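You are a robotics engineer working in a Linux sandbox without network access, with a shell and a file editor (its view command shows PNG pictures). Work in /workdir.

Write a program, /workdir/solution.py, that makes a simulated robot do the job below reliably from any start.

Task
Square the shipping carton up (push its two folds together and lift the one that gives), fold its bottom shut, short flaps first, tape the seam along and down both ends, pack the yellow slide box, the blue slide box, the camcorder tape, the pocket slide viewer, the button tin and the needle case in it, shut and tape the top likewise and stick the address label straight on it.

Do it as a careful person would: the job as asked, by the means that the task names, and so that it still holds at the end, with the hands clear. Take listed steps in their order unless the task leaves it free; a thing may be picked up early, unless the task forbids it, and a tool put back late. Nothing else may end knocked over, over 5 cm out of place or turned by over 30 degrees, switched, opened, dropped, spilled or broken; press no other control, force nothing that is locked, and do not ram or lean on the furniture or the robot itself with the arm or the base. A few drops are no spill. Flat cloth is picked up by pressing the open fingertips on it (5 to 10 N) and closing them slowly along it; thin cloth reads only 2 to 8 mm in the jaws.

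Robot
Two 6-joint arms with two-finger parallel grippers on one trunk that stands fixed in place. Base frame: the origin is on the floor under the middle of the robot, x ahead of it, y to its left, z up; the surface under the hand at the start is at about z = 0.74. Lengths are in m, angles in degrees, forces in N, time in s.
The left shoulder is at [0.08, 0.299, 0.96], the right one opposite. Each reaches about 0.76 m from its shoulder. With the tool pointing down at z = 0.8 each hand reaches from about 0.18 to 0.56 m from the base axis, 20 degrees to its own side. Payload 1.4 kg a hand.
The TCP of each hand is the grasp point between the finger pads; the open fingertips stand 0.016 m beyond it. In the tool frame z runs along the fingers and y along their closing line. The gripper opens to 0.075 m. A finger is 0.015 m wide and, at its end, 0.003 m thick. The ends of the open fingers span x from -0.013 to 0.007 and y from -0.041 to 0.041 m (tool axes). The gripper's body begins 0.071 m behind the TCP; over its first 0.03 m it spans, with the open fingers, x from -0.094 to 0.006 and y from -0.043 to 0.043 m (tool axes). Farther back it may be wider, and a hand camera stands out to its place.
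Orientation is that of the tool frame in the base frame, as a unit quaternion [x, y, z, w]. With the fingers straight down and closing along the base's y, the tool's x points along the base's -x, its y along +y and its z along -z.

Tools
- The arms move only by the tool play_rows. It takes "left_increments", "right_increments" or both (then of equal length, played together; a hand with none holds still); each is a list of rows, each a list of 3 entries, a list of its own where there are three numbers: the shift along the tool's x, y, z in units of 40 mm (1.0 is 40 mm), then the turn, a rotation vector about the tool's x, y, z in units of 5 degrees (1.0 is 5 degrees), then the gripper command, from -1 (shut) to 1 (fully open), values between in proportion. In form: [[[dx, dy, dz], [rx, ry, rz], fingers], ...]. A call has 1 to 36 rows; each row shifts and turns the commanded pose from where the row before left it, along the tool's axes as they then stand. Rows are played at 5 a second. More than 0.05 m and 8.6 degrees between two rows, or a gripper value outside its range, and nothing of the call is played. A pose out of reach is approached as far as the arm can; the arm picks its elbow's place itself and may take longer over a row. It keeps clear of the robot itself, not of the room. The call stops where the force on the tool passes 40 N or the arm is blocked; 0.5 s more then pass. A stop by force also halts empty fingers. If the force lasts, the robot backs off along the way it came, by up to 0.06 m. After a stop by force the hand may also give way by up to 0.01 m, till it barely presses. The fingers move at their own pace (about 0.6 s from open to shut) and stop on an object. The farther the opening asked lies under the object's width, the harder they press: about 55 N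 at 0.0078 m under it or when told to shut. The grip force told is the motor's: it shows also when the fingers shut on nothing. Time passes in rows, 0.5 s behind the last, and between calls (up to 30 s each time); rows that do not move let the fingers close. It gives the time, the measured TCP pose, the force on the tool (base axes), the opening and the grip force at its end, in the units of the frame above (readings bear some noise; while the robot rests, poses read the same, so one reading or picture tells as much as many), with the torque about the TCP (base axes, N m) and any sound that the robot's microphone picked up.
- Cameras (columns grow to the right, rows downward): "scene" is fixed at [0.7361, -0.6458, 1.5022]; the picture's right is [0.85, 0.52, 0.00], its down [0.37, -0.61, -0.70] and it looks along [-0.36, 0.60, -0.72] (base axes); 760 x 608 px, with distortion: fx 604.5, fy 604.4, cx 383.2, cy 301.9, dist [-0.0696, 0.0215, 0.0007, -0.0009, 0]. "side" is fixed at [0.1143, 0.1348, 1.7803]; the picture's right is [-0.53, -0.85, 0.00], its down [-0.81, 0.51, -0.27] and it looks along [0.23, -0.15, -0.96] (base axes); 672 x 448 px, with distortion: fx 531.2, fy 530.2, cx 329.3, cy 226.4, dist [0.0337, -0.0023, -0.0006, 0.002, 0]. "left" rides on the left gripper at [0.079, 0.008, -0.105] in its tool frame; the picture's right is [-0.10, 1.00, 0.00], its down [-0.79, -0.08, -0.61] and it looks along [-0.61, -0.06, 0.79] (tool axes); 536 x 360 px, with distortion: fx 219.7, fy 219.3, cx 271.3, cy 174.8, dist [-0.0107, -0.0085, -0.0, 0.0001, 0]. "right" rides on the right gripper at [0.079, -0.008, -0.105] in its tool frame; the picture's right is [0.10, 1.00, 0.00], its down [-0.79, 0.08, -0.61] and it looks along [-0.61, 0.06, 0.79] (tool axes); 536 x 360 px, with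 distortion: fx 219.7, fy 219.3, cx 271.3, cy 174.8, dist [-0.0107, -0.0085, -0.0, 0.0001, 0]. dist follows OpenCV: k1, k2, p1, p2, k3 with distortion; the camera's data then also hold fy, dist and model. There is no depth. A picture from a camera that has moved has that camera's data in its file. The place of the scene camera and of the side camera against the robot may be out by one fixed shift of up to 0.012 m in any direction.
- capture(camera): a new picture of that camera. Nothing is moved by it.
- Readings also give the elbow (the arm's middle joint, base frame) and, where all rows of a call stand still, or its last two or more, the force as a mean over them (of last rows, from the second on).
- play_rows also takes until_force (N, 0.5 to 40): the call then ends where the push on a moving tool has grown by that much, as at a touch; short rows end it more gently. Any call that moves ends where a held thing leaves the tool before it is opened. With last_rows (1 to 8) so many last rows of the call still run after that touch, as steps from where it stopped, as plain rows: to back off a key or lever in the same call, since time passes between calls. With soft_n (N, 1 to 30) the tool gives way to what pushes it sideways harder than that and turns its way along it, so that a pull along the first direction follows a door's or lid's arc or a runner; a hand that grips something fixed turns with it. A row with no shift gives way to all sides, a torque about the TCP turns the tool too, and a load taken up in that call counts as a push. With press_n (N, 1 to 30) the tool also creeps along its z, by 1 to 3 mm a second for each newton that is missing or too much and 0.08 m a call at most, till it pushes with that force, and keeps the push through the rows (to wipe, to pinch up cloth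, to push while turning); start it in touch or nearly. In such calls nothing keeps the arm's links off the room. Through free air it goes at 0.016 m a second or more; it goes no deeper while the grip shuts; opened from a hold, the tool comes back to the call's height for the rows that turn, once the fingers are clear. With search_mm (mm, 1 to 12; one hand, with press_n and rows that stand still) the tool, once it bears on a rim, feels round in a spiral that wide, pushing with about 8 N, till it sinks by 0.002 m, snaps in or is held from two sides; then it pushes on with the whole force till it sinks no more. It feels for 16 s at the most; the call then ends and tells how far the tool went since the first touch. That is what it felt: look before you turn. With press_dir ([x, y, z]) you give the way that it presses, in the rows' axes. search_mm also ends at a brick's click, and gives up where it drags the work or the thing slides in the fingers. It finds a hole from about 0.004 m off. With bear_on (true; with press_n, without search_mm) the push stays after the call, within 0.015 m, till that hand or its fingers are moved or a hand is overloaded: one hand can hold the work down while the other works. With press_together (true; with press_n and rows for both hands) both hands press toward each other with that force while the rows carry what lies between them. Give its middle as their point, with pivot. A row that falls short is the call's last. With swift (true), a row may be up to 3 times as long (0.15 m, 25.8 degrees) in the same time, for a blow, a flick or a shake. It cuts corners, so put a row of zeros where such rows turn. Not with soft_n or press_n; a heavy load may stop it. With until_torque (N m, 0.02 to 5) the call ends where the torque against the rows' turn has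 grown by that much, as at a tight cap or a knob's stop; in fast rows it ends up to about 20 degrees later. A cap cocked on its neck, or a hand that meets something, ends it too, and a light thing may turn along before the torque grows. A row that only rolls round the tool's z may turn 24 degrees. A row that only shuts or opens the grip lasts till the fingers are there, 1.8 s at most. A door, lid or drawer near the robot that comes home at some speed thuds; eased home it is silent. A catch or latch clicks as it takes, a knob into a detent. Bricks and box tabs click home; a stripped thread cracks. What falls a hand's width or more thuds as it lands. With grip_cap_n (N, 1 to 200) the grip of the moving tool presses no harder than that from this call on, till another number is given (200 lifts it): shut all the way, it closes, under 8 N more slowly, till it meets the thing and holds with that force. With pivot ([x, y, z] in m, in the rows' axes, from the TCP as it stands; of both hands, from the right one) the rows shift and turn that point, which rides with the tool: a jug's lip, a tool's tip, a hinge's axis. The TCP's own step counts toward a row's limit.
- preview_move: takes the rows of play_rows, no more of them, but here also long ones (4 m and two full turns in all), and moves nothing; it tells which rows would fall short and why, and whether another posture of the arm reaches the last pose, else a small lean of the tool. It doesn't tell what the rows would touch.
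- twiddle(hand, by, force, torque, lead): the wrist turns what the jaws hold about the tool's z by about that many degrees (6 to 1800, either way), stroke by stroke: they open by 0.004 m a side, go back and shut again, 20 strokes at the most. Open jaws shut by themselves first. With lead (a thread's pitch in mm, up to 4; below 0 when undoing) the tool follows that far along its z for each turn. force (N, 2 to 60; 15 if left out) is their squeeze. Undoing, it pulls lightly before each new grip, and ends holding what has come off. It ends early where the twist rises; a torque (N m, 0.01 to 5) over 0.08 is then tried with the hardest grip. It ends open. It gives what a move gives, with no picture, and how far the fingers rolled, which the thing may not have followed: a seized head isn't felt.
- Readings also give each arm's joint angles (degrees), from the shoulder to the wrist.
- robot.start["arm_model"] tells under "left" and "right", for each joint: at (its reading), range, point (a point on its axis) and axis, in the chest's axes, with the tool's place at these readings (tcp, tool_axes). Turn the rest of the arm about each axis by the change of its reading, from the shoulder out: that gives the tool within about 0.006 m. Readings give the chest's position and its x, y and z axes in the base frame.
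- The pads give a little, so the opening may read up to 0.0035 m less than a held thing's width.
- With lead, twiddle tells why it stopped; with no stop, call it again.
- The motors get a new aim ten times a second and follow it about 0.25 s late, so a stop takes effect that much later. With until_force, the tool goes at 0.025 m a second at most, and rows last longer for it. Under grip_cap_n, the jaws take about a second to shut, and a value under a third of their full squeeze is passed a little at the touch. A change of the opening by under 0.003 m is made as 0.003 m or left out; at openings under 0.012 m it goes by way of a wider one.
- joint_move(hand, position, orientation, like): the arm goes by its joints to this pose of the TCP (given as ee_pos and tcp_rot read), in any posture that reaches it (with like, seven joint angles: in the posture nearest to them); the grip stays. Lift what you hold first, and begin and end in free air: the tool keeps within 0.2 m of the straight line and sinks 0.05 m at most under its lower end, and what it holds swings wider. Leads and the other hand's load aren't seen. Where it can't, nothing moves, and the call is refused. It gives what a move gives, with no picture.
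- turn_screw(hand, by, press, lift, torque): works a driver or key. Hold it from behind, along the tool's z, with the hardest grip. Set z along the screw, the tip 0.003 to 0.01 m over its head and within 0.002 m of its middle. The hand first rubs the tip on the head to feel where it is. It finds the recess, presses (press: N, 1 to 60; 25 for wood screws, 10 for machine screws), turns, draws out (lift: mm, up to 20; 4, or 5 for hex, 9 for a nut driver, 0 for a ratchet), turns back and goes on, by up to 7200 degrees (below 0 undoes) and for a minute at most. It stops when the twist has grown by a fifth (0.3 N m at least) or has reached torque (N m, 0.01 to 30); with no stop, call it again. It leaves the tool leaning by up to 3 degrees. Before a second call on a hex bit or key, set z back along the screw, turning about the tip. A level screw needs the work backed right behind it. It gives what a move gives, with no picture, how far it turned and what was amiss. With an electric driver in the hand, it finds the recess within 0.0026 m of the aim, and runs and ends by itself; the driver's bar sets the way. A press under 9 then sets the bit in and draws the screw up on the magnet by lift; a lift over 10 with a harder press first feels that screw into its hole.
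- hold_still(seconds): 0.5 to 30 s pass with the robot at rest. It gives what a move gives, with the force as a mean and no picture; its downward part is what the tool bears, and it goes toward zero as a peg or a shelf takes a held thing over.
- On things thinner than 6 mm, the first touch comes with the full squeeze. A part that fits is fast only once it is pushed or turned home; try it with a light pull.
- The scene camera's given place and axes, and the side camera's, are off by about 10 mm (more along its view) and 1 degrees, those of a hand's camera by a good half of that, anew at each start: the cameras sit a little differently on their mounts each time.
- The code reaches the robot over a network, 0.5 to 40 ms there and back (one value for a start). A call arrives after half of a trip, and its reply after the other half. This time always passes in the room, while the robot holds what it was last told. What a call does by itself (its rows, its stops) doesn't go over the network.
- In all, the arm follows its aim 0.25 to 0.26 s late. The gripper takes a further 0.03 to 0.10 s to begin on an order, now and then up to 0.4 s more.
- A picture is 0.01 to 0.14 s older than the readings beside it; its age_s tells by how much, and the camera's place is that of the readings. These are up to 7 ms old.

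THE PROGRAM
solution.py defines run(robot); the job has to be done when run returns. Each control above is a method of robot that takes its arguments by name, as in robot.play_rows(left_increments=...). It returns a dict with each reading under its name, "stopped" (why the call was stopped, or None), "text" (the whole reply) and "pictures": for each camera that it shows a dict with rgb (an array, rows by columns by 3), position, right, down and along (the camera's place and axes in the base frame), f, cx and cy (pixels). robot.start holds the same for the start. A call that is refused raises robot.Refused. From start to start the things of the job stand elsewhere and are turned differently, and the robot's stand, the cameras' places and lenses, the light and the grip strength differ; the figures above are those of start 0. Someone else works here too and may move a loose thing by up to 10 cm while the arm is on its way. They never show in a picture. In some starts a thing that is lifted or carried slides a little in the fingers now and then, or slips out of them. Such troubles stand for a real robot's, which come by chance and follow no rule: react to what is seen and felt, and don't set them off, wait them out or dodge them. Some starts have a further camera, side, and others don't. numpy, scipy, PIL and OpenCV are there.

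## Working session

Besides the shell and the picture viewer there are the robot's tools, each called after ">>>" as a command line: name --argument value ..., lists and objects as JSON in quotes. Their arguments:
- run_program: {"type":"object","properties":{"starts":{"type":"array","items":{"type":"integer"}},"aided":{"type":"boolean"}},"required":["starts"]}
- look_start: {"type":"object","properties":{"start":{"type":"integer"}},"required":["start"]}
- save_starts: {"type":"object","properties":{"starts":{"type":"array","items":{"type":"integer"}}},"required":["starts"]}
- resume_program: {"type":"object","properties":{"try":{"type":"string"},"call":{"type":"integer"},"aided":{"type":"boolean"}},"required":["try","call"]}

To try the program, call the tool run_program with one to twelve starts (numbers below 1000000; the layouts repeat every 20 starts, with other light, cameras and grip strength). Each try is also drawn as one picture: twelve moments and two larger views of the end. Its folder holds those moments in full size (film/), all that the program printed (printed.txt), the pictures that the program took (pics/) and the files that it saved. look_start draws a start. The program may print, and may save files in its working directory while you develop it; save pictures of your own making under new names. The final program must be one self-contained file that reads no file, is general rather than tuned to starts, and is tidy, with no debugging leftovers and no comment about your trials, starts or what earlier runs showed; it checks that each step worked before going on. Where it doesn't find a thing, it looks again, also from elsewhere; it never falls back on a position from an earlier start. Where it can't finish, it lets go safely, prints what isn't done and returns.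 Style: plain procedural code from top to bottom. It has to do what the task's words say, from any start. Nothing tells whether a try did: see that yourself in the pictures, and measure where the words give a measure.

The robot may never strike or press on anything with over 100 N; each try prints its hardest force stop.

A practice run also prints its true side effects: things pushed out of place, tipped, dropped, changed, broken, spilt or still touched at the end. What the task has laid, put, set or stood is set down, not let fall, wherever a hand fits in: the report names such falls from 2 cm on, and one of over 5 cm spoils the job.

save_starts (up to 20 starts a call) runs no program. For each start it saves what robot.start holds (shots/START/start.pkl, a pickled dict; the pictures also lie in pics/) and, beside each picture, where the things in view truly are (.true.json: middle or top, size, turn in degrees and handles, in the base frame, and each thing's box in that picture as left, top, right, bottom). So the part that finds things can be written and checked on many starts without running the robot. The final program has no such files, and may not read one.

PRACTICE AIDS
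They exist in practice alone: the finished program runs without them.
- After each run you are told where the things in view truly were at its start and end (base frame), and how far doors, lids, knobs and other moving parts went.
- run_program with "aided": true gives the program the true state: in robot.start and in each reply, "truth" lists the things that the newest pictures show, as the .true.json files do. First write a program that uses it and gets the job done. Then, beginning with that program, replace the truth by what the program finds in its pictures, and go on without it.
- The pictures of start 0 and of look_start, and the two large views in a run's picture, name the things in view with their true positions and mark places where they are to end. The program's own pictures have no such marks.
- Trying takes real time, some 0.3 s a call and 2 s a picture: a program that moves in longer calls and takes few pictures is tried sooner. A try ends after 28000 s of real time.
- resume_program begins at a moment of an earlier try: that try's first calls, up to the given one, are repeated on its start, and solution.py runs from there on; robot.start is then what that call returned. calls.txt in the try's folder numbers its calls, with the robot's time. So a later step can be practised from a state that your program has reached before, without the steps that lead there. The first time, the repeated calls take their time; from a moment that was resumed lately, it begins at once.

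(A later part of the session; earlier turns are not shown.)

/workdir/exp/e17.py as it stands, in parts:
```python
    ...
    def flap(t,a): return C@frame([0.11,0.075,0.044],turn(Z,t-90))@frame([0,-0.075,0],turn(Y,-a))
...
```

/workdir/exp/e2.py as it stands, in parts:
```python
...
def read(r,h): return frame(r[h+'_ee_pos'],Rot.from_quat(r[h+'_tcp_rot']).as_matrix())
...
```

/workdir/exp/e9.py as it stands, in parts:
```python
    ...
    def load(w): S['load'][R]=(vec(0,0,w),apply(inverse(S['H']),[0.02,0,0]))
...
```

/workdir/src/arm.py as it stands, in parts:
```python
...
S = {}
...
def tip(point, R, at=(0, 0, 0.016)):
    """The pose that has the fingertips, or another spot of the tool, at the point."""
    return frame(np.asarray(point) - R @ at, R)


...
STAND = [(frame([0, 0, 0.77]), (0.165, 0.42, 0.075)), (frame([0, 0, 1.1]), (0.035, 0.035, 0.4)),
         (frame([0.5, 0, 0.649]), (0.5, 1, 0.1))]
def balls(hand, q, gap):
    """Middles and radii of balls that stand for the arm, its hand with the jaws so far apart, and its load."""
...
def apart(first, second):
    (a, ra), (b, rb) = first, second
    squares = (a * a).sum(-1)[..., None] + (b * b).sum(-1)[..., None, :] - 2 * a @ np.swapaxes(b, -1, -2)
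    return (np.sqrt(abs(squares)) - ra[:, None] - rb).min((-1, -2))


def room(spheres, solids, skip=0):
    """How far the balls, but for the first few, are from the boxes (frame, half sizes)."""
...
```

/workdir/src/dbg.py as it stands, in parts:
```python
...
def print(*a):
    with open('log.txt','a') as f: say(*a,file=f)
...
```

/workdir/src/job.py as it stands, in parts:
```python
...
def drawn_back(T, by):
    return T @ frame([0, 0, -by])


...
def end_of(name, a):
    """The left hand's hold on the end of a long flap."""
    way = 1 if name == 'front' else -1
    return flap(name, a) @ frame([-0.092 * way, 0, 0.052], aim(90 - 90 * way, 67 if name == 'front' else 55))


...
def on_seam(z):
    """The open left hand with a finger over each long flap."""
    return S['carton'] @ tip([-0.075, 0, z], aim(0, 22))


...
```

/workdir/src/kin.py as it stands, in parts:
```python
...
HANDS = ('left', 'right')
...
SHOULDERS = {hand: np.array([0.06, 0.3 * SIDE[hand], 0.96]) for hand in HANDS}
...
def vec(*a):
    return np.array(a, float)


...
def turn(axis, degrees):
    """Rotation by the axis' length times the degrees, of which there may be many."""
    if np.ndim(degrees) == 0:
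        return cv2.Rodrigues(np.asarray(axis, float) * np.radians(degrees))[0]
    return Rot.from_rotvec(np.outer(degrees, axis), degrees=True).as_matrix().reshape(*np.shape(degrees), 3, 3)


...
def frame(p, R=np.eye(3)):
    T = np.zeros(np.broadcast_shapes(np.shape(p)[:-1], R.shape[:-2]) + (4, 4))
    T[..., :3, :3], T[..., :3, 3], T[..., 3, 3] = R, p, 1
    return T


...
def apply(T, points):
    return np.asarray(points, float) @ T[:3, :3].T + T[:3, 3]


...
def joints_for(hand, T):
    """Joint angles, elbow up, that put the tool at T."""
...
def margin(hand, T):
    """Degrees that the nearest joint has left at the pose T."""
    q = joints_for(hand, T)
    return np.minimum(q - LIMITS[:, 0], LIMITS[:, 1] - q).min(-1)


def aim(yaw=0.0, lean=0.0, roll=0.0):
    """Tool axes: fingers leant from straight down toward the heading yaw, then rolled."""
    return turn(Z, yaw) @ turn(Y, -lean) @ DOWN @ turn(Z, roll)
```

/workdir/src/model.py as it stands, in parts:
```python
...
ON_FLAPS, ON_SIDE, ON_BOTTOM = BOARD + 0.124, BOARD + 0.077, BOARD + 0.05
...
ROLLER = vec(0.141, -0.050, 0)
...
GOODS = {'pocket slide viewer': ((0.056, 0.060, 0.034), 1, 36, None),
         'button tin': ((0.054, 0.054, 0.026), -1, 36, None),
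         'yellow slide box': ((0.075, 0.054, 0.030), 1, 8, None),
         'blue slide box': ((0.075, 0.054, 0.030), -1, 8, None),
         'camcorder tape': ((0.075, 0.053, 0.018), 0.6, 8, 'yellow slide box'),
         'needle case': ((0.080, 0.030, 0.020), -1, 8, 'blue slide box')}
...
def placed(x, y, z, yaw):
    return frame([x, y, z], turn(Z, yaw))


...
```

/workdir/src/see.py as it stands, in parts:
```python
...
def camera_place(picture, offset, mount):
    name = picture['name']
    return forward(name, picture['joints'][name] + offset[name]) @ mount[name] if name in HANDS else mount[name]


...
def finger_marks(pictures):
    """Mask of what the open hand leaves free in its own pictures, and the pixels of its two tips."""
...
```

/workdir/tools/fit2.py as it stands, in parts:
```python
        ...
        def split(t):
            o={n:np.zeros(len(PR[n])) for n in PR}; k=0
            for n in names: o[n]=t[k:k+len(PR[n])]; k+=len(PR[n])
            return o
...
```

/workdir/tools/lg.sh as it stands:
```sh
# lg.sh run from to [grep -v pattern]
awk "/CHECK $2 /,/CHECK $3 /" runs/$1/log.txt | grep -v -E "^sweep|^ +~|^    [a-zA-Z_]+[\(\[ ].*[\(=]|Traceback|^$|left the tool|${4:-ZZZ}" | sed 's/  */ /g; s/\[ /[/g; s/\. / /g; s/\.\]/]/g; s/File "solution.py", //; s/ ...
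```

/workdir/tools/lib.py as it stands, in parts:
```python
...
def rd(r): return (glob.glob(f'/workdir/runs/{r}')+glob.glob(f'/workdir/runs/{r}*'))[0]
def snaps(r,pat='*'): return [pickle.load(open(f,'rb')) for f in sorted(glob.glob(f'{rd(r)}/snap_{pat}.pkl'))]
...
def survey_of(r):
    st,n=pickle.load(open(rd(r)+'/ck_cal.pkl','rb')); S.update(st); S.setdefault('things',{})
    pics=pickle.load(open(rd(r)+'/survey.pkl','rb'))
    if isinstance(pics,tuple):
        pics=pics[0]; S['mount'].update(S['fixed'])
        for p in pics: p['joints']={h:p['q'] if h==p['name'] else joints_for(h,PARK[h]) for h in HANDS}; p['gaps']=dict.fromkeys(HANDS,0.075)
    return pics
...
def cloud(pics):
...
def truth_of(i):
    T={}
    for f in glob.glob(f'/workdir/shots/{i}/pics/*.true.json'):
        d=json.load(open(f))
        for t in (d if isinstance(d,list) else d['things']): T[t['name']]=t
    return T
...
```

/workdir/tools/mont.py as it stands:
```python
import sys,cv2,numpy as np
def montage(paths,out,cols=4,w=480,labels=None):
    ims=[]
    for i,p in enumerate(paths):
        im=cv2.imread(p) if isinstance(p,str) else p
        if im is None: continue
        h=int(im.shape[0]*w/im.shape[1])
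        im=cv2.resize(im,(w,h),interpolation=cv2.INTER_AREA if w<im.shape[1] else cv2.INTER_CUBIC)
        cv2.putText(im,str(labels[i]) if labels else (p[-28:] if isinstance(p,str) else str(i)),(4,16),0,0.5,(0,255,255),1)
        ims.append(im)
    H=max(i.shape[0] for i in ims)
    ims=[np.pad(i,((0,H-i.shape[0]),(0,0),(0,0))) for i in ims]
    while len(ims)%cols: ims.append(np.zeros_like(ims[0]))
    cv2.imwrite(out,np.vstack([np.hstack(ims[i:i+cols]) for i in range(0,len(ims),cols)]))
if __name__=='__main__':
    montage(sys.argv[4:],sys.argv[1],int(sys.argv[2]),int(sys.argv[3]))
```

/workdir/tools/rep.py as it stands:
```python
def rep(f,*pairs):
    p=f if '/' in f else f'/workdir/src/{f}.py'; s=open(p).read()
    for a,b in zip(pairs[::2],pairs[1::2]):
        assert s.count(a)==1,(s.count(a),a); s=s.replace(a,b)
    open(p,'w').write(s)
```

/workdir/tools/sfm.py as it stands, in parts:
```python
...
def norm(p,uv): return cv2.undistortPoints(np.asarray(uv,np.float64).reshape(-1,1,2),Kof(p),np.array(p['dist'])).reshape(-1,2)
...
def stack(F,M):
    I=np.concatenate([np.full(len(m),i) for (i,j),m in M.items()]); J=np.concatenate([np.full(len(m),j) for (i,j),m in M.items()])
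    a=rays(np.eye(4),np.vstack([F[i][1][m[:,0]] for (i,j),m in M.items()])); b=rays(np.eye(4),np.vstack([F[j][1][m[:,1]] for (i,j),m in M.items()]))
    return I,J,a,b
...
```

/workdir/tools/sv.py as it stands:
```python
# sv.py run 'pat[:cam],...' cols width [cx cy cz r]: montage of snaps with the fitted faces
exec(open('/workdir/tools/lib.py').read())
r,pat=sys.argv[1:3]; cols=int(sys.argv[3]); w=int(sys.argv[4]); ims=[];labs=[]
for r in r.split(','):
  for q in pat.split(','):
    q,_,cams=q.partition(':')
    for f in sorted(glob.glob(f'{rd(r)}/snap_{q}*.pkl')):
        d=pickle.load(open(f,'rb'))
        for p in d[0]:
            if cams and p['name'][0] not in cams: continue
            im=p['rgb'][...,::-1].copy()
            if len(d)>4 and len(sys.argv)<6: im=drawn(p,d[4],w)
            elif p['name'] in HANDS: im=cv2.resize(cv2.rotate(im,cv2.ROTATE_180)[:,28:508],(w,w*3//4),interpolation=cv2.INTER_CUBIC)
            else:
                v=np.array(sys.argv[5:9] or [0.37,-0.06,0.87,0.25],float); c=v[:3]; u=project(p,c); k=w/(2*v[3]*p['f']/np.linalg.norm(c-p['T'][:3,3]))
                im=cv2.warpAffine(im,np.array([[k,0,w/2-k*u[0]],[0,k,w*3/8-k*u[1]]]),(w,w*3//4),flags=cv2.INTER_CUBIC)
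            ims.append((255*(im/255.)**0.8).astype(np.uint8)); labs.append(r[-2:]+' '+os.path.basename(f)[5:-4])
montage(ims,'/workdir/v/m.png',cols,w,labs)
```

View /workdir/v/m.png

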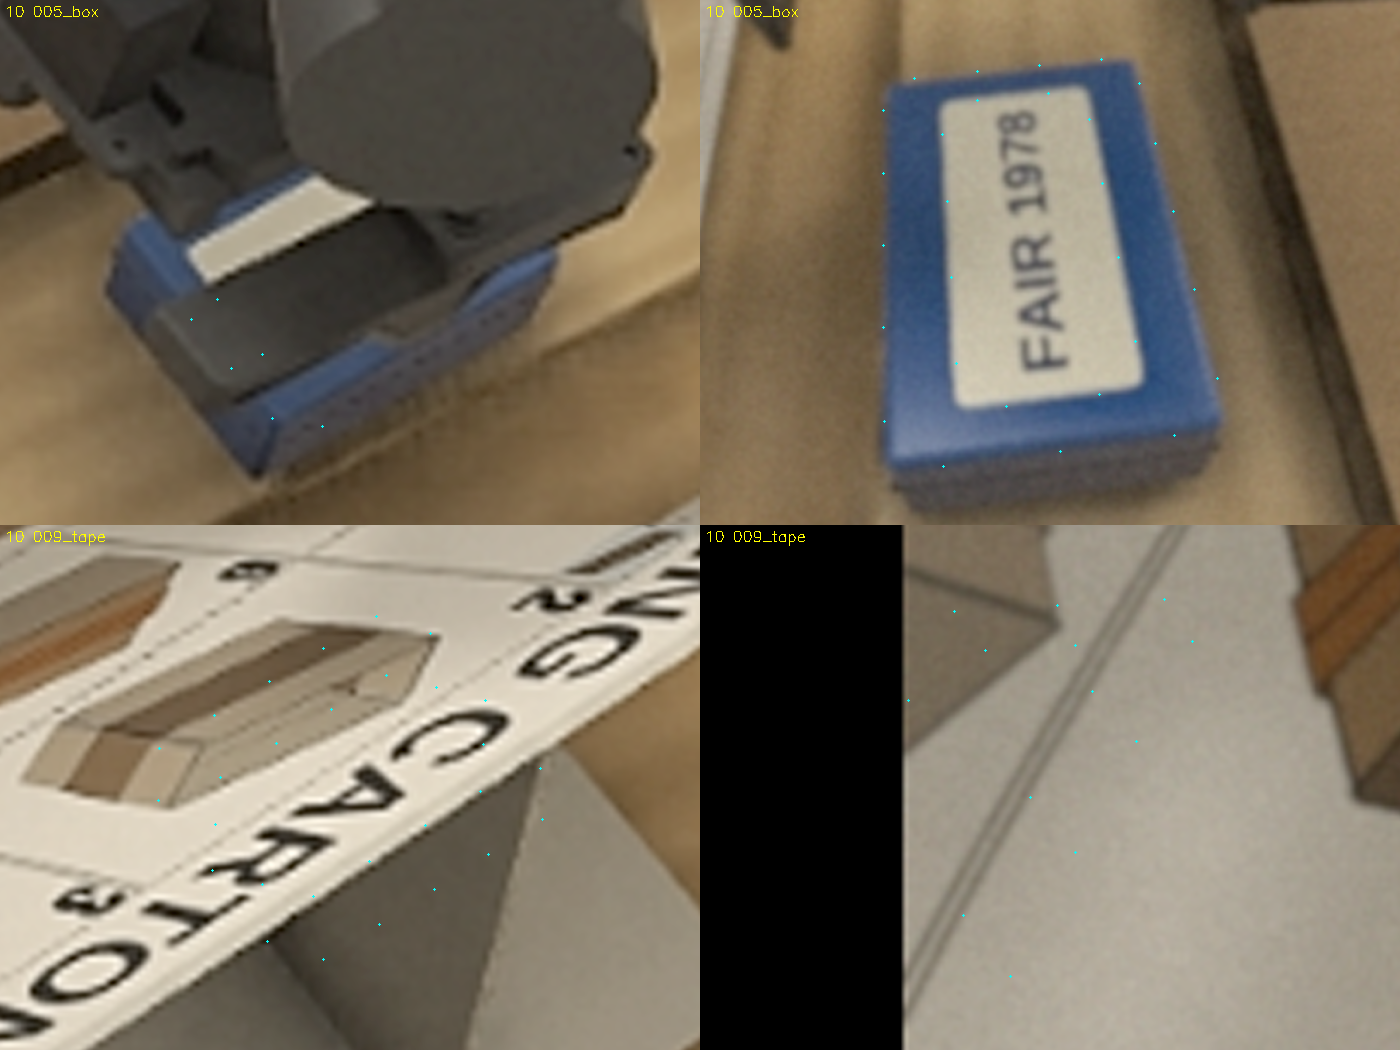

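```bash
cd /workdir && ls runs/*/survey.pkl | tr '\n' ' '; sed -n 40,70p tools/lib.py; cat > /tmp/a2.py <<'E'
exec(open('/workdir/tools/lib.py').read())
for i in range(20):
    T=truth_of(i); cy=T['shipping carton']['centre'][1]
    print(i,'%.3f'%cy,' '.join('%s(%.2f,%.2f,%.3f,t%d)'%(n.split()[0][:3],t['centre'][0],t['centre'][1]-cy,t['centre'][2],t['tilt']) for n,t in T.items() if n in GOODS))
E
python3 /tmp/a2.py
```

```text
runs/004_start1/survey.pkl runs/005_start14/survey.pkl runs/059_start1/survey.pkl runs/059_start14/survey.pkl runs/059_start8/survey.pkl runs/059_start9/survey.pkl runs/063_start1/survey.pkl runs/063_start14/survey.pkl runs/063_start8/survey.pkl runs/063_start9/survey.pkl runs/066_start1/survey.pkl runs/066_start14/survey.pkl runs/066_start8/survey.pkl runs/066_start9/survey.pkl     T={}
    for f in glob.glob(f'/workdir/shots/{i}/pics/*.true.json'):
        d=json.load(open(f))
        for t in (d if isinstance(d,list) else d['things']): T[t['name']]=t
    return T
S.setdefault('carried',{})
def ready(p,P=None,w=None):
    p['tones']=tones(p['rgb'])
    if P is None: P={h:(p['T']@inverse(S['mount'][h]) if p['name']==h else PARK[h]) for h in HANDS}
    p['clear']=clear_of(p,[balls(h,joints_for(h,P[h]),0.075 if w is None else w[h+'_width']) for h in HANDS]); return p
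def drawn(p,faces,w=520,zoom=True):
    f,s=ticks(faces); V=np.vstack(faces); a,b=f@V,s@V; m=(a+b)/2
    seen=(sample(p,m[None],p['clear'])[0]>0)&~hidden(faces,p['T'][:3,3],m)
    u=project(p,m); H,W=p['rgb'].shape[:2]; ok=(u>0).all(1)&(u<[W,H]).all(1)
    lo,hi=(u[ok].min(0)-15,u[ok].max(0)+15) if ok.any() and zoom else (np.zeros(2),vec(W,H))
    k=min(w/(hi-lo)[0],w*.75/(hi-lo)[1])*(-1 if p['name'] in HANDS else 1); c=(lo+hi)/2
    im=cv2.warpAffine(p['rgb'][...,::-1],np.array([[k,0,w/2-k*c[0]],[0,k,w*3/8-k*c[1]]]),(w,w*3//4),flags=cv2.INTER_CUBIC)
    for q in u[seen]: cv2.circle(im,tuple(np.round((q-c)*k+[w/2,w*3/8]).astype(int).tolist()),1,(255,255,0),-1)
    return im
0 0.005 yel(0.48,0.15,0.764,t0) blu(0.54,0.26,0.761,t8) cam(0.38,0.16,0.758,t0) poc(0.29,0.35,0.766,t0) but(0.28,0.17,0.762,t0) nee(0.34,0.27,0.759,t0)
1 0.116 yel(0.44,0.18,0.764,t0) blu(0.47,0.30,0.764,t0) cam(0.33,0.18,0.758,t0) poc(0.23,0.18,0.766,t0) but(0.23,0.27,0.762,t0) nee(0.31,0.31,0.759,t0)
2 0.105 yel(0.48,0.06,0.764,t0) blu(0.50,0.21,0.764,t0) cam(0.38,0.19,0.758,t0) poc(0.23,0.18,0.766,t0) but(0.23,0.27,0.762,t0) nee(0.34,0.32,0.759,t0)
3 0.099 yel(0.53,0.29,0.761,t12) blu(0.45,0.16,0.764,t0) cam(0.33,0.19,0.758,t0) poc(0.24,0.17,0.766,t0) but(0.22,0.27,0.762,t0) nee(0.32,0.33,0.759,t0)
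4 0.155 yel(0.49,0.02,0.764,t0) blu(0.47,0.35,0.764,t0) cam(0.34,0.26,0.758,t0) poc(0.23,0.19,0.766,t0) but(0.25,0.30,0.762,t0) nee(0.29,0.37,0.754,t19)
5 0.183 yel(0.47,0.21,0.764,t0) blu(0.49,0.33,0.764,t0) cam(0.33,0.16,0.758,t0) poc(0.24,0.18,0.766,t0) but(0.24,0.27,0.762,t0) nee(0.33,0.33,0.759,t0)
6 0.104 yel(0.42,0.16,0.764,t0) blu(0.53,0.32,0.762,t17) cam(0.33,0.18,0.758,t0) poc(0.23,0.18,0.766,t0) but(0.23,0.27,0.762,t0) nee(0.33,0.30,0.759,t0)
7 0.124 yel(0.49,0.15,0.764,t0) blu(0.53,0.33,0.762,t11) cam(0.37,0.19,0.758,t0) poc(0.26,0.26,0.766,t0) but(0.25,0.35,0.762,t0) nee(0.34,0.35,0.759,t0)
8 -0.102 yel(0.52,0.22,0.764,t0) blu(0.43,0.37,0.761,t10) cam(0.33,0.34,0.758,t0) poc(0.24,0.19,0.766,t0) but(0.25,0.27,0.762,t0) nee(0.33,0.18,0.759,t0)
9 0.060 yel(0.47,0.16,0.764,t0) blu(0.51,0.32,0.764,t0) cam(0.32,0.18,0.758,t0) poc(0.23,0.19,0.766,t0) but(0.23,0.27,0.762,t0) nee(0.33,0.35,0.759,t0)
10 0.083 yel(0.49,-0.10,0.764,t0) blu(0.48,0.03,0.764,t0) cam(0.23,0.37,0.755,t9) poc(0.22,0.18,0.766,t0) but(0.22,0.27,0.762,t0) nee(0.33,0.30,0.759,t0)
11 0.074 yel(0.49,0.34,0.764,t0) blu(0.55,0.16,0.761,t8) cam(0.35,0.16,0.758,t0) poc(0.23,0.19,0.766,t0) but(0.23,0.27,0.762,t0) nee(0.34,0.32,0.759,t0)
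12 0.173 yel(0.48,0.23,0.764,t0) blu(0.51,0.35,0.764,t0) cam(0.37,0.16,0.758,t0) poc(0.23,0.19,0.766,t0) but(0.25,0.34,0.762,t0) nee(0.34,0.34,0.759,t0)
13 0.021 yel(0.53,0.15,0.762,t10) blu(0.52,0.25,0.762,t9) cam(0.26,0.16,0.758,t0) poc(0.25,0.36,0.766,t13) but(0.31,0.26,0.762,t0) nee(0.34,0.34,0.759,t0)
14 0.042 yel(0.53,0.25,0.762,t10) blu(0.48,0.34,0.764,t0) cam(0.34,0.19,0.758,t0) poc(0.23,0.18,0.766,t0) but(0.27,0.27,0.762,t0) nee(0.34,0.33,0.759,t0)
15 0.005 yel(0.45,0.18,0.764,t0) blu(0.45,0.30,0.764,t0) cam(0.35,0.15,0.758,t0) poc(0.27,0.17,0.766,t0) but(0.28,0.35,0.762,t0) nee(0.34,0.27,0.759,t0)
16 0.114 yel(0.50,0.11,0.764,t0) blu(0.51,0.31,0.764,t0) cam(0.37,0.19,0.758,t0) poc(0.24,0.19,0.766,t0) but(0.37,0.34,0.762,t0) nee(0.28,0.35,0.759,t0)
17 0.115 yel(0.54,0.18,0.761,t8) blu(0.49,0.32,0.764,t0) cam(0.35,0.20,0.758,t0) poc(0.24,0.18,0.766,t0) but(0.27,0.29,0.762,t0) nee(0.31,0.37,0.754,t18)
18 0.006 yel(0.52,0.18,0.764,t0) blu(0.52,0.28,0.764,t0) cam(0.38,0.34,0.758,t0) poc(0.23,0.18,0.766,t0) but(0.23,0.27,0.762,t0) nee(0.28,0.37,0.757,t10)
19 0.005 yel(0.50,0.30,0.764,t0) blu(0.54,0.18,0.760,t11) cam(0.34,0.15,0.758,t0) poc(0.25,0.18,0.766,t0) but(0.27,0.35,0.762,t0) nee(0.35,0.32,0.759,t0)
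```

```bash
cd /workdir && cat > /tmp/a3.py <<'E'
exec(open('/workdir/tools/lib.py').read())
import time
def data(r):
    pics=survey_of(r); own={h:[p for p in pics if p['name']==h] for h in HANDS}; marks={h:finger_marks(own[h]) for h in HANDS}
    for p in pics: p['T']=camera_place(p,S['offset'],S['mount'])
    S['free']={h:marks[h][0] for h in HANDS}
    return pics,cloud(pics)
for r in ['066_start1','066_start14','066_start8','066_start9','063_start1','059_start9']:
    pics,C=data(r); P=C[:,:3]; cy=truth_of(int(r.split('start')[1]))['shipping carton']['centre'][1]
    k=(P[:,0]>0.17)&(P[:,0]<0.51)&(P[:,1]>cy-0.55)&(P[:,1]<cy+0.34)&(abs(P[:,2]-0.752)<0.03)
    Q=P[k]; A=np.c_[np.ones(len(Q)),Q[:,0]-0.35,Q[:,1]]
    h,e=np.histogram(Q[:,2],np.arange(0.722,0.784,0.002))
    c=np.array([e[h.argmax()]+0.001,0,0])
    for s in (0.005,0.003,0.002,0.0015,0.001,0.001):
        w=1/(1+((Q[:,2]-A@c)/s)**2); c=np.linalg.lstsq(A*w[:,None],Q[:,2]*w,rcond=None)[0]
    print(r,len(P),len(Q),'plane',c[0].round(4),np.degrees(c[1:]).round(2),'inl',(abs(Q[:,2]-A@c)<0.0015).sum(),np.histogram(Q[:,2]-A@c,np.arange(-0.011,0.032,0.002))[0], S['offset']['left'].round(1),S['offset']['right'].round(1))
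E
python3 /tmp/a3.py
```

```text
066_start1 4349 1381 plane 0.7611 [0.83 1.1 ] inl 501 [ 11  25  27  58 216 375 115  38  90 150 103  14   9  11   0   0   1   0   0   0   0] [ 1.5 -0.2 -0.1  2.3  0.1  1.4] [ 2.  -0.4 -0.2 -1.9 -0.2 -1.6]
066_start14 2895 563 plane 0.7609 [-0.39  1.33] inl 242 [ 11   6  15  47  93 191  57  14  22  14   7   9   4   3   1   0   0   0   0   0   0] [ 0.3 -0.7  0.   1.1  2.8 -0.9] [ 1.8 -1.3  0.5 -2.2 -1.1 -2.8]
066_start8 4456 1525 plane 0.7708 [ 2.76 -0.44] inl 698 [ 79  11  14  60 168 537 247  48   9  10  31  74  26   5   1   0   0   0   0   0   0] [ 1.4 -0.4 -0.1  2.8 -1.  -1.3] [ 1.5 -0.4 -0.5  0.4 -0.8 -3.1]
066_start9 3618 850 plane 0.7611 [1.  1.5] inl 199 [ 24  37  40  58  85 143  69  31  39  60  29  12  10   9   0   0   0   1   0   0   0] [ 3.8  0.8 -1.   4.3 -0.2 -2. ] [ 4.3 -1.2  1.1 -7.2 -1.5 -2.7]
063_start1 4393 1479 plane 0.7599 [0.54 1.15] inl 531 [ 18  23  23  40 191 405 124  36  73 139 184  34  16  24   4   0   0   0   0   0   0] [ 1.5 -0.3  0.2  2.   0.1  1.4] [ 2.  -0.2 -0.6 -1.6 -0.2 -1.6]
059_start9 3856 923 plane 0.7611 [1.02 1.38] inl 209 [ 20  32  41  59  92 156  63  33  46  71  29   8   9  26   1   1   0   0   0   0   0] [ 3.8  0.7 -0.7  4.1 -0.3 -1.9] [ 4.3 -1.   1.  -7.2 -1.5 -2.6]
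```

```bash
cd /workdir && python3 tools/sv.py 068_start14 '099,100,101,113:s' 2 760 0.42 -0.03 0.92 0.27
```

```text
(no output)
```

View /workdir/v/m.png

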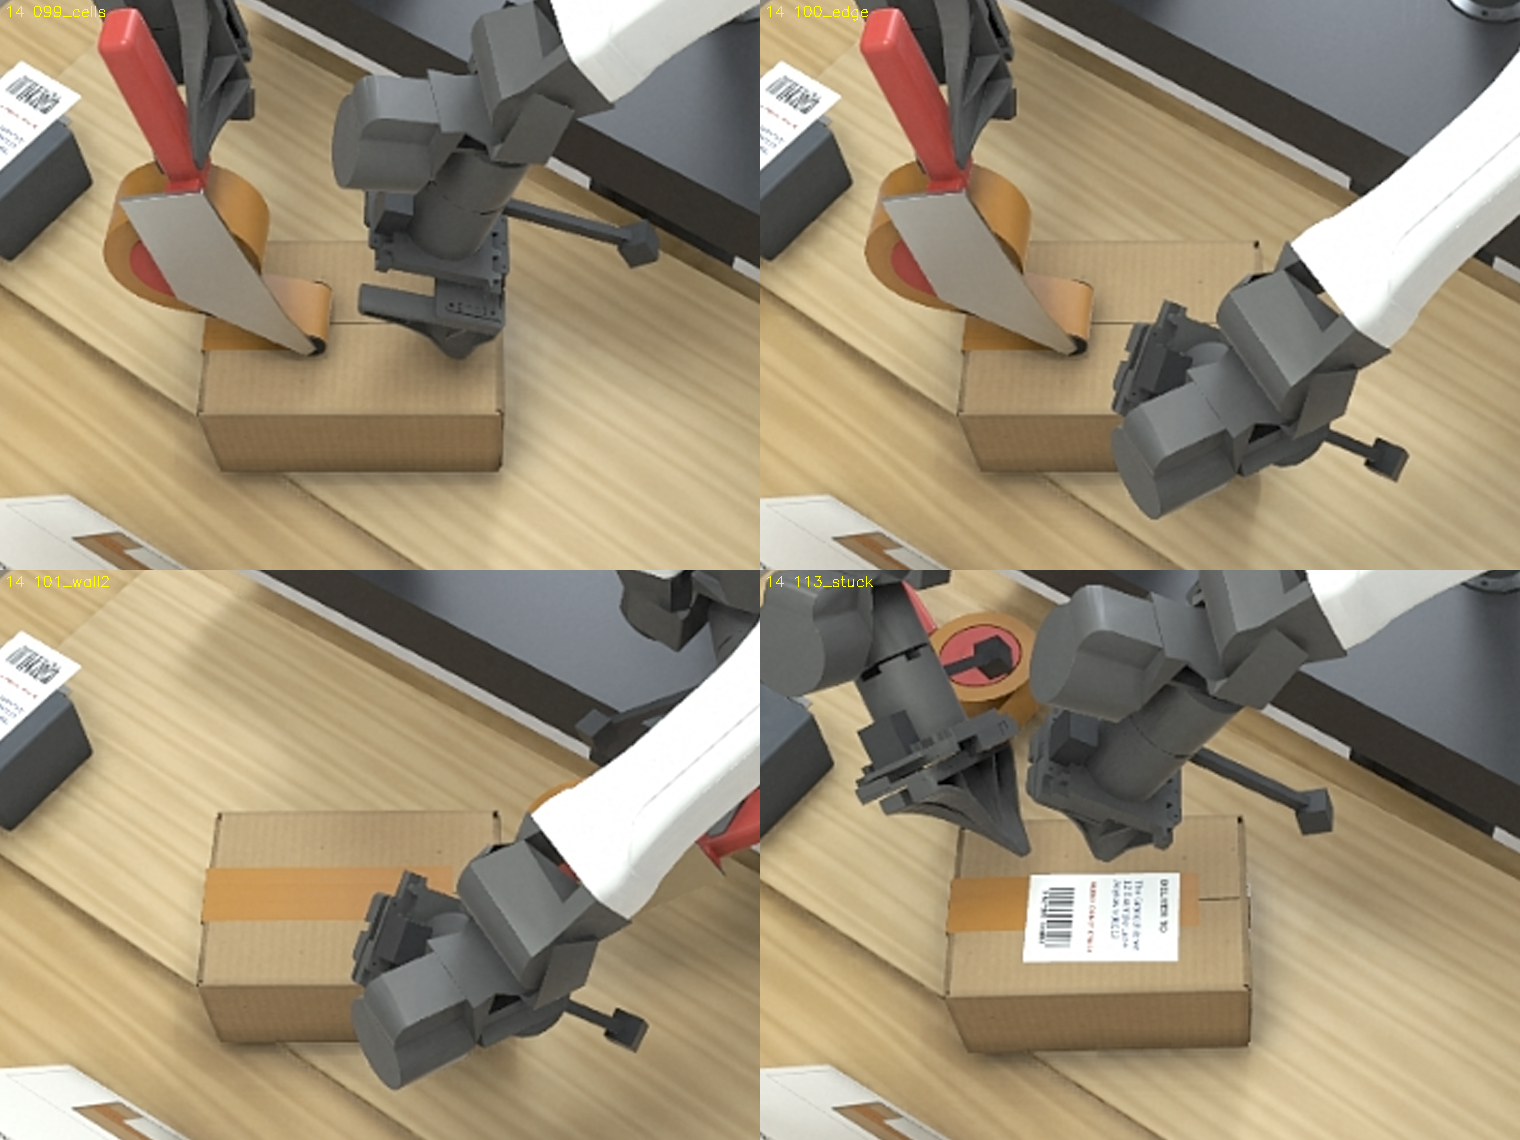

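```bash
cd /workdir && for s in 14 1 8; do sh tools/lg.sh 068_start$s gun0 taped0 | grep -E "edge|wall2|gun0" | sed 's/.*w2[0-9]\.[0-9]//' | cut -c1-800; done; cat > /tmp/a4.py <<'E'
exec(open('/workdir/tools/lib.py').read())
def gunballs():
    B=[(x,-0.0176,0,0.016) for x in np.arange(-0.14,-0.02,0.02)]
    B+=[(0.038+0.045*np.cos(a),0.01+0.045*np.sin(a),z,0.008) for a in np.radians(np.arange(0,360,20)) for z in (-0.017,0.017)]
    B+=[(x,y,-0.026,0.004) for x,y in [(-0.02,-0.02),(0,0.02),(0.02,0.03),(0.05,0.02),(0.08,0),(0.11,-0.02),(0.13,-0.04),(0.145,-0.05),(0.11,-0.05),(0.08,-0.045),(0.05,-0.04),(0.02,-0.035),(0.04,0),(0.07,-0.02)]]
    B+=[(0.141,-0.05,z,0.012) for z in (-0.015,0,0.015)]
    return np.array(B)
GB=gunballs()
def gunG(C,x,z,dip):
    R=turn(Y,dip)@turn(X,90); return C@frame(vec(x,0,z)-R@ROLLER,R)
if __name__=='__main__':
  for r,n in (('068_start14','100'),('068_start1','100')):
    d=snaps(r,n+'*')[0]; st,_=pickle.load(open(rd(r)+'/ck_gun1.pkl','rb')); C=st['carton']; hold=st['gun hold']; SHOULDERS.update(st['shoulders'])
    L=balls('left',joints_for('left',d[2]['left']),0)
    for x,z,dip in [(x,0.062,np.interp(x,[-0.06,0.035],[35,100])) for x in np.linspace(0.035,-0.104,10)]+[(-0.127,0.054,35),(-0.124,0.02,33),(-0.124,0,33),(-0.124,0,58)]:
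        G=gunG(C,x,z,dip); g=(apply(G,GB[:,:3]),GB[:,3]); Rr=balls('right',joints_for('right',G@hold),0.022)
        def w(a,b):
            D=np.linalg.norm(a[0][:,None]-b[0],axis=2)-a[1][:,None]-b[1]; return '%4.0f %s'%(D.min()*1000,tuple(map(int,np.unravel_index(D.argmin(),D.shape))))
        print('%.3f %.0f'%(x,dip),'gun',w(L,g),'arm',w(L,Rr),'margin %.0f'%margin('right',G@hold))
E
python3 /tmp/a4.py
```

```text
CHECK gun0 295 t 364.4 |  [132 3 -6] [-6.7 2.6 -2.6] |  [131 3 -1] [-6.4 -0 -1.8] |  rip |  [131 2 17] [-6 -1.6 -.6] |  rip |  [129 1 33] [-5.8 -1.7 -1 ] |  [126 -1 42] [-5.7 -1.2 -1.8] |  [123 -3 57] [-1.8 0 -2.5] |  [127 1 66] [-.2 .8 -3.1] |  [111 -1 62] [-.2 .3 -2.7] |  rip |  [110 -1 62] [-.1 1.2 -8.4] |  [101 0 62] [-.4 1.2 -7.7] |  rip |  [92 0 62] [-.8 1.8 -8.2] |  [73 0 62] [-1 2.2 -8.6] |  rip |  [55 1 62] [-1.1 2.6 -8.9] |  [33 -1 62] [-.9 2.3 -8.6]
 |  rip |  [16 -2 62] [0 1.7 -8.4] |  rip |  [6 -1 63] [.2 -1.4 -5.5] |  rip |  [-13 -2 63] [-.2 -3.4 -2.9] |  [-24 -0 63] [-.8 -2.8 -3.6] |  rip |  [-40 -2 62] [-1 -1.9 -4.1] |  rip |  [-56 -2 62] [-1.4 -1.9 -4.1] |  rip |  [-76 -0 61] [-1.3 -1.5 -3.3] |  rip |  [-89 1 61] [-1.5 -1.9 -3.3] |  [-107 1 60] [-1.2 -2.1 -3 ] |  [-117 1 64] [-1.1 -2.3 1.8] |  [-125 -1 57] [-1 -1.6 1.5] |  [-128 0 43] [-.6 -1.3 .6] |  [-119 -5 38] [1.6 0 .2] |  rip |  [-119 -5 36] [5.9 1.5 -.7] |  [-119 -1 35] [5.8 1.1 -1 ] |  [-119 1 34] [5.3 .6 -.5] |  rip |  [-119 1 19] [5.3 .4 -.7] |  [-119 1 12] [5.4 .3 -.9] |  rip |  [-119 1 3] [5.4 .2 -1.2]
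 |  [-119 -0 -3] [5.6 1 -1.7] |  snap |  [-119 -1 -1] [5.3 .6 -1.5] |  [-121 -0 2] [5.7 1.3 -2.7]
CHECK gun0 293 t 372.7 |  rip |  [133 2 -0] [-6.2 .2 -3.7] |  rip |  [133 4 10] [-5.8 -2.4 -2.8] |  [132 3 16] [-5.3 -4.4 -1.8] |  [131 3 31] [-5.6 -3.6 -2.9] |  rip |  [127 -0 44] [-5.4 -2.9 -3.5] |  [125 -1 59] [-1.8 -1 -5.3] |  [124 -3 60] [.1 .6 -6.1] |  [113 -1 65] [0 .5 -5.6] |  rip |  [108 -0 62] [.5 -.2 -9.6] |  [99 -1 62] [.5 -.5 -8.9] |  rip |  [89 1 62] [.7 -2.1 -7.7] |  rip |  [76 -1 62] [.1 .6 -9.8] |  [58 1 63] [-.1 .3 -9.5] |  rip |  [36 -2 63] [-.3 1.5 -9.6]
 |  rip |  [17 -2 63] [.6 .3 -8.7] |  rip |  [3 -4 64] [1 -2.7 -5.1] |  [-11 -5 63] [.5 -2.9 -3.1] |  rip |  [-26 -0 63] [-.1 -2.5 -3.3] |  rip |  [-41 -3 62] [-.4 -1.7 -3.3] |  rip |  [-59 -2 61] [-.2 -.4 -3.1] |  rip |  [-74 0 61] [-0 -.4 -3 ] |  [-88 1 62] [-.4 -1 -2.9] |  rip |  [-104 0 62] [-.8 -1.7 -2.5] |  [-112 -4 67] [-.3 -.2 1.6] |  [-117 -4 58] [-1.3 .3 2 ] |  [-125 0 48] [-1.1 1 1.8] |  rip |  [-123 1 38] [1 .9 .4] |  [-123 -1 36] [3.4 -.9 1 ] |  [-123 -2 35] [3.7 -.9 .5] |  [-122 -3 35] [4.9 1.3 -.9] |  [-123 -1 20] [5.3 2.1 -1.4] |  [-123 -0 9] [5.4 2.6 -1.5] |  [-123 -0 3] [5.4 2.8 -1.5]
 |  [-123 2 -2] [5.4 2.8 -2 ] |  snap |  [-122 1 1] [5.4 3.1 -2.8] |  [-125 1 4] [5.4 3.6 -3.6]
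CHECK gun0 359 t 428.1 |  rip |  [128 1 -1] [-7.1 3 -2.6] |  [128 4 7] [-6.6 .3 -1.7] |  rip |  [127 4 20] [-6 -1.7 -1.1] |  [126 -0 33] [-5.9 -1.3 -.9] |  [124 -2 41] [-5.9 -.8 -1 ] |  [120 -2 55] [-2 .5 -2.4] |  [125 1 65] [-.5 1.8 -3.8] |  [113 -0 65] [-.7 2.3 -4.1] |  rip |  [110 -2 60] [-.7 2.8 -9.1] |  [101 -0 60] [-.8 1.9 -7.7] |  rip |  [90 1 60] [-.9 1.4 -7.4] |  [74 2 61] [-1.1 2.6 -8.9] |  rip |  [55 -1 61] [-1.3 3.1 -9.2] |  [34 -0 61] [-1.2 2.4 -8.4]
 |  rip |  [17 -0 61] [-.3 2.5 -8.7] |  [5 -2 61] [.2 .7 -6.6] |  rip |  [-11 -1 61] [-.4 -2.5 -3.2] |  rip |  [-25 1 61] [-1.4 -3.5 -2.7] |  rip |  [-40 -3 61] [-2 -3.4 -2.8] |  rip |  [-58 -0 60] [-2.8 -3.8 -2.3] |  rip |  [-73 0 61] [-2.4 -3.1 -3.2] |  [-89 0 60] [-2.2 -3.1 -3.2] |  [-107 0 60] [-1.7 -2.9 -3.6] |  [-112 -7 57] [-1.2 -1 1.3] |  [-113 -5 55] [-3.5 -1.9 3.2] |  [-114 -4 55] [-4.3 -.9 2 ] |  [-114 -1 56] [-1.9 .9 -.1] |  [-112 2 58] [1.7 2.5 -3.5] |  [-111 2 58] [2.8 3.5 -6.5] |  [-110 3 58] [2.7 1.8 -6.5] |  [-110 7 58] [3 1.7 -8.6] |  [-111 10 57] [4 2.2 -11.3] |  [-112 12 57] [4.5 1.9 -12.1]
 |  [-116 19 53] [5.2 .8 -14.6] |  rip |  [-119 -8 -13] [4.1 -1.4 -2.3] |  snap |  [-122 -4 -5] [4.7 .1 -2.5]
0.035 100 gun   87 (0, 56) arm  152 (18, 1) margin 32
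0.020 89 gun   73 (0, 56) arm  118 (18, 1) margin 30
0.004 79 gun   56 (18, 53) arm   92 (18, 1) margin 29
-0.011 68 gun   40 (18, 53) arm   81 (18, 1) margin 29
-0.027 58 gun   34 (2, 50) arm   86 (18, 0) margin 31
-0.042 47 gun   27 (2, 50) arm   93 (29, 0) margin 28
-0.058 37 gun   21 (0, 49) arm   95 (28, 0) margin 23
-0.073 35 gun   21 (0, 49) arm   84 (32, 20) margin 23
-0.089 35 gun   29 (0, 49) arm   72 (32, 20) margin 24
-0.104 35 gun   35 (32, 0) arm   60 (32, 20) margin 25
-0.127 35 gun   14 (32, 0) arm   48 (32, 20) margin 25
-0.124 33 gun   30 (32, 0) arm   65 (32, 19) margin 17
-0.124 33 gun   44 (32, 0) arm   73 (32, 18) margin 13
-0.124 58 gun   38 (4, 8) arm   95 (12, 0) margin 18
0.035 100 gun   86 (0, 56) arm  147 (18, 1) margin 36
0.020 89 gun   72 (0, 56) arm  113 (18, 1) margin 35
0.004 79 gun   54 (18, 53) arm   87 (18, 1) margin 35
-0.011 68 gun   38 (18, 53) arm   75 (18, 1) margin 36
-0.027 58 gun   34 (2, 50) arm   81 (18, 0) margin 39
-0.042 47 gun   23 (27, 0) arm   87 (29, 0) margin 42
-0.058 37 gun   20 (0, 49) arm   71 (32, 20) margin 36
-0.073 35 gun   21 (0, 49) arm   55 (32, 20) margin 36
-0.089 35 gun   29 (0, 49) arm   42 (32, 20) margin 37
-0.104 35 gun   32 (32, 0) arm   29 (32, 20) margin 35
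-0.127 35 gun   13 (32, 0) arm   18 (32, 20) margin 33
-0.124 33 gun   30 (32, 0) arm   35 (32, 18) margin 32
-0.124 33 gun   44 (32, 0) arm   44 (32, 18) margin 28
-0.124 58 gun   35 (27, 0) arm   77 (32, 20) margin 36
```

```bash
cd /workdir && python3 - <<'E'
import sys; sys.path.insert(0,'tools')
from rep import rep
rep('arm',"""    arm = np.stack([*np.linspace(elbow, wrist, 7), (P[..., 1, :] + elbow) / 2, middle, middle + 0.06 * up,
                    (wrist + middle) / 2 + 0.035 * up], -2)""","""    arm = np.stack([*np.linspace(elbow, wrist, 7), *np.linspace(P[..., 1, :], elbow, 6)[1:-1], middle, middle + 0.06 * up,
                    (wrist + middle) / 2 + 0.035 * up], -2)""","np.full(11, 0.038)","np.full(14, 0.038)")
E
cat > /tmp/a5.py <<'E'
exec(open('/tmp/a4.py').read().split("if __name__")[0])
import itertools
S['skew']=0
path=[(0.138,0,106),(0.124,0.04,108),(0.11,0.062,100)]+[(x,0.062,np.interp(x,[-0.06,0.035],[35,100])) for x in np.linspace(0.035,-0.104,6)]+[(-0.13,0.054,35),(-0.124,0.02,33),(-0.124,0,33),(-0.124,0,58),(-0.15,0.004,40)]
cand=[(x,y,yaw,lean,roll) for x in (-0.08,-0.05,-0.02,0.01) for y in (0.055,) for yaw in (-90,-70,-50,-30,-10) for lean in (30,40,50,60) for roll in (-90,-60,-30,0,30)]
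E=np.array([tip([x,y,0.05],aim(yaw,lean,roll)) for x,y,yaw,lean,roll in cand])
for z in (ON_BOTTOM,ON_FLAPS):
  print('z',z)
  for x,y,h in itertools.product((0.42,0.445,0.47),(-0.05,-0.08,-0.11),(-58,-50,-42)):
    C=S['carton']=placed(x,y,z,h)
    m1=margin('left',np.array([end_of('front',46),end_of('front',72),drawn_back(end_of('front',72),0.065)])).min()
    m3=margin('left',np.array([end_of('back',0),end_of('back',72),drawn_back(end_of('back',0),0.06),drawn_back(end_of('back',40),0.06),on_seam(0.13),on_seam(0.05)])).min()
    m2=min(margin('right',tip(apply(flap('front',a),[0.04,-o,0.057]),C[:3,:3]@aim(90,35))) for a,o in((46,0.05),(90,0)))
    best=None
    for gl in (-10,0,10,20):
        hold=frame([-0.041,-0.0176,0],aim(0,gl,180)); Gs=np.array([gunG(C,*p) for p in path]); mg=margin('right',Gs@hold).min()
        if best is None or mg>best[0]: best=mg,gl,hold,Gs
    mg,gl,hold,Gs=best
    R=balls('right',joints_for('right',Gs[3:]@hold),0.022); ok=margin('left',C@E)>10
    if not ok.any(): continue
    L=balls('left',joints_for('left',C@E[ok]),0)
    ca=np.min([apart(L,(r,R[1])) for r in R[0]],0); cg=np.min([apart(L,(apply(G,GB[:,:3]),GB[:,3])) for G in Gs[3:]],0)
    k=np.argmax(np.minimum(ca-0.035,cg)); st=min(room((r,R[1]),STAND[:2]) for r in R[0])
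    if min(m1,m2,m3,mg)>0: print(x,y,h,'m %.0f %.0f %.0f gun %.0f (lean %d) stand %.0f'%(m1,m2,m3,mg,gl,st*1000),'arm %.0f gun %.0f'%(ca[k]*1000,cg[k]*1000),np.array(cand)[ok][k])
E
python3 /tmp/a5.py
```

```text
z 0.799
0.42 -0.05 -58 m 11 55 3 gun 30 (lean 10) stand 22 arm 36 gun 5 [ -0.08    0.055 -30.     60.      0.   ]
0.42 -0.08 -58 m 11 52 8 gun 30 (lean 10) stand 23 arm 50 gun 25 [ -0.08    0.055 -30.     60.    -30.   ]
0.42 -0.11 -58 m 10 50 13 gun 30 (lean 10) stand 25 arm 64 gun 25 [ -0.08    0.055 -30.     60.    -30.   ]
0.445 -0.05 -58 m 16 60 6 gun 33 (lean 10) stand 35 arm 38 gun 22 [ -0.08    0.055 -30.     60.    -30.   ]
0.445 -0.05 -50 m 5 60 10 gun 30 (lean 20) stand 22 arm 46 gun 25 [ -0.08    0.055 -30.     60.    -30.   ]
0.445 -0.08 -58 m 16 57 10 gun 33 (lean 10) stand 38 arm 56 gun 23 [ -0.08    0.055 -30.     60.    -30.   ]
0.445 -0.08 -50 m 4 60 16 gun 31 (lean 20) stand 24 arm 63 gun 25 [ -0.08    0.055 -30.     60.    -30.   ]
0.445 -0.11 -58 m 15 55 15 gun 30 (lean 10) stand 42 arm 64 gun 23 [ -0.08    0.055 -30.     60.    -30.   ]
0.445 -0.11 -50 m 4 58 21 gun 32 (lean 20) stand 28 arm 67 gun 26 [ -0.08    0.055 -50.     60.    -90.   ]
0.47 -0.05 -58 m 18 61 8 gun 36 (lean 10) stand 48 arm 42 gun 14 [ -0.08    0.055 -30.     60.    -30.   ]
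0.47 -0.05 -50 m 10 59 12 gun 34 (lean 20) stand 36 arm 53 gun 25 [ -0.08    0.055 -30.     60.    -30.   ]
0.47 -0.08 -58 m 20 61 13 gun 34 (lean 10) stand 53 arm 55 gun 15 [ -0.08    0.055 -30.     60.    -30.   ]
0.47 -0.08 -50 m 9 59 17 gun 34 (lean 20) stand 41 arm 63 gun 25 [ -0.08    0.055 -30.     60.    -30.   ]
0.47 -0.11 -58 m 20 60 17 gun 30 (lean 20) stand 54 arm 44 gun 16 [ -0.08    0.055 -30.     60.    -60.   ]
0.47 -0.11 -50 m 9 58 22 gun 35 (lean 20) stand 45 arm 63 gun 26 [ -0.08    0.055 -50.     60.    -90.   ]
0.47 -0.11 -42 m 1 54 27 gun 30 (lean 20) stand 36 arm 99 gun 26 [ -0.08    0.055 -70.     60.    -90.   ]
z 0.873
0.42 -0.05 -58 m 20 45 20 gun 33 (lean 0) stand 25 arm 33 gun 1 [ -0.08    0.055 -30.     60.    -30.   ]
0.42 -0.05 -50 m 20 44 21 gun 35 (lean 10) stand 9 arm 51 gun 16 [ -0.08    0.055 -30.     60.    -60.   ]
0.42 -0.05 -42 m 12 42 21 gun 35 (lean 10) stand -1 arm 82 gun 26 [ -0.08    0.055 -70.     60.    -90.   ]
0.42 -0.08 -58 m 25 44 17 gun 30 (lean 0) stand 27 arm 48 gun 5 [ -0.08    0.055 -30.     50.    -30.   ]
0.42 -0.08 -50 m 22 43 18 gun 35 (lean 10) stand 10 arm 64 gun 24 [ -0.08    0.055 -50.     60.    -30.   ]
0.42 -0.08 -42 m 15 40 18 gun 33 (lean 20) stand -5 arm 90 gun 26 [ -0.08    0.055 -70.     60.    -90.   ]
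0.42 -0.11 -58 m 28 43 13 gun 31 (lean 10) stand 27 arm 51 gun 9 [ -0.08    0.055 -30.     50.    -30.   ]
0.42 -0.11 -50 m 21 42 14 gun 33 (lean 10) stand 12 arm 67 gun 26 [ -0.08    0.055 -50.     60.    -90.   ]
0.42 -0.11 -42 m 17 39 13 gun 30 (lean 20) stand -4 arm 110 gun 26 [ -0.08    0.055 -70.     60.    -90.   ]
0.445 -0.05 -58 m 19 45 16 gun 34 (lean 0) stand 39 arm 36 gun -4 [ -0.08    0.055 -30.     50.      0.   ]
0.445 -0.05 -50 m 24 43 18 gun 39 (lean 10) stand 24 arm 50 gun 16 [ -0.08    0.055 -30.     60.    -60.   ]
0.445 -0.05 -42 m 18 41 19 gun 36 (lean 20) stand 12 arm 67 gun 26 [ -0.08    0.055 -50.     60.    -90.   ]
0.445 -0.08 -58 m 24 44 13 gun 33 (lean 10) stand 40 arm 39 gun -2 [ -0.08    0.055 -30.     60.    -30.   ]
0.445 -0.08 -50 m 25 43 15 gun 38 (lean 10) stand 28 arm 60 gun 21 [ -0.08    0.055 -50.     60.    -30.   ]
0.445 -0.08 -42 m 18 40 15 gun 33 (lean 20) stand 15 arm 80 gun 26 [ -0.08    0.055 -70.     60.    -30.   ]
0.445 -0.11 -58 m 28 44 6 gun 34 (lean 10) stand 42 arm 50 gun -0 [ -0.08    0.055 -30.     60.    -60.   ]
0.445 -0.11 -50 m 24 41 8 gun 34 (lean 10) stand 32 arm 67 gun 26 [ -0.08    0.055 -50.     60.    -90.   ]
0.445 -0.11 -42 m 19 38 8 gun 30 (lean 20) stand 18 arm 101 gun 26 [ -0.08    0.055 -70.     60.    -90.   ]
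0.47 -0.05 -58 m 18 44 12 gun 36 (lean 10) stand 50 arm 18 gun -16 [ -0.08    0.055 -30.     60.    -30.   ]
0.47 -0.05 -50 m 27 43 14 gun 42 (lean 10) stand 40 arm 47 gun 9 [ -0.08    0.055 -30.     50.    -30.   ]
0.47 -0.05 -42 m 21 40 15 gun 36 (lean 20) stand 30 arm 64 gun 26 [ -0.08    0.055 -50.     60.    -90.   ]
0.47 -0.08 -58 m 23 44 6 gun 37 (lean 10) stand 53 arm 31 gun -12 [ -0.08    0.055 -30.     60.    -30.   ]
0.47 -0.08 -50 m 28 42 9 gun 38 (lean 10) stand 46 arm 53 gun 16 [ -0.08    0.055 -30.     60.    -60.   ]
0.47 -0.08 -42 m 21 38 10 gun 33 (lean 20) stand 33 arm 71 gun 26 [ -0.08    0.055 -70.     60.      0.   ]
```

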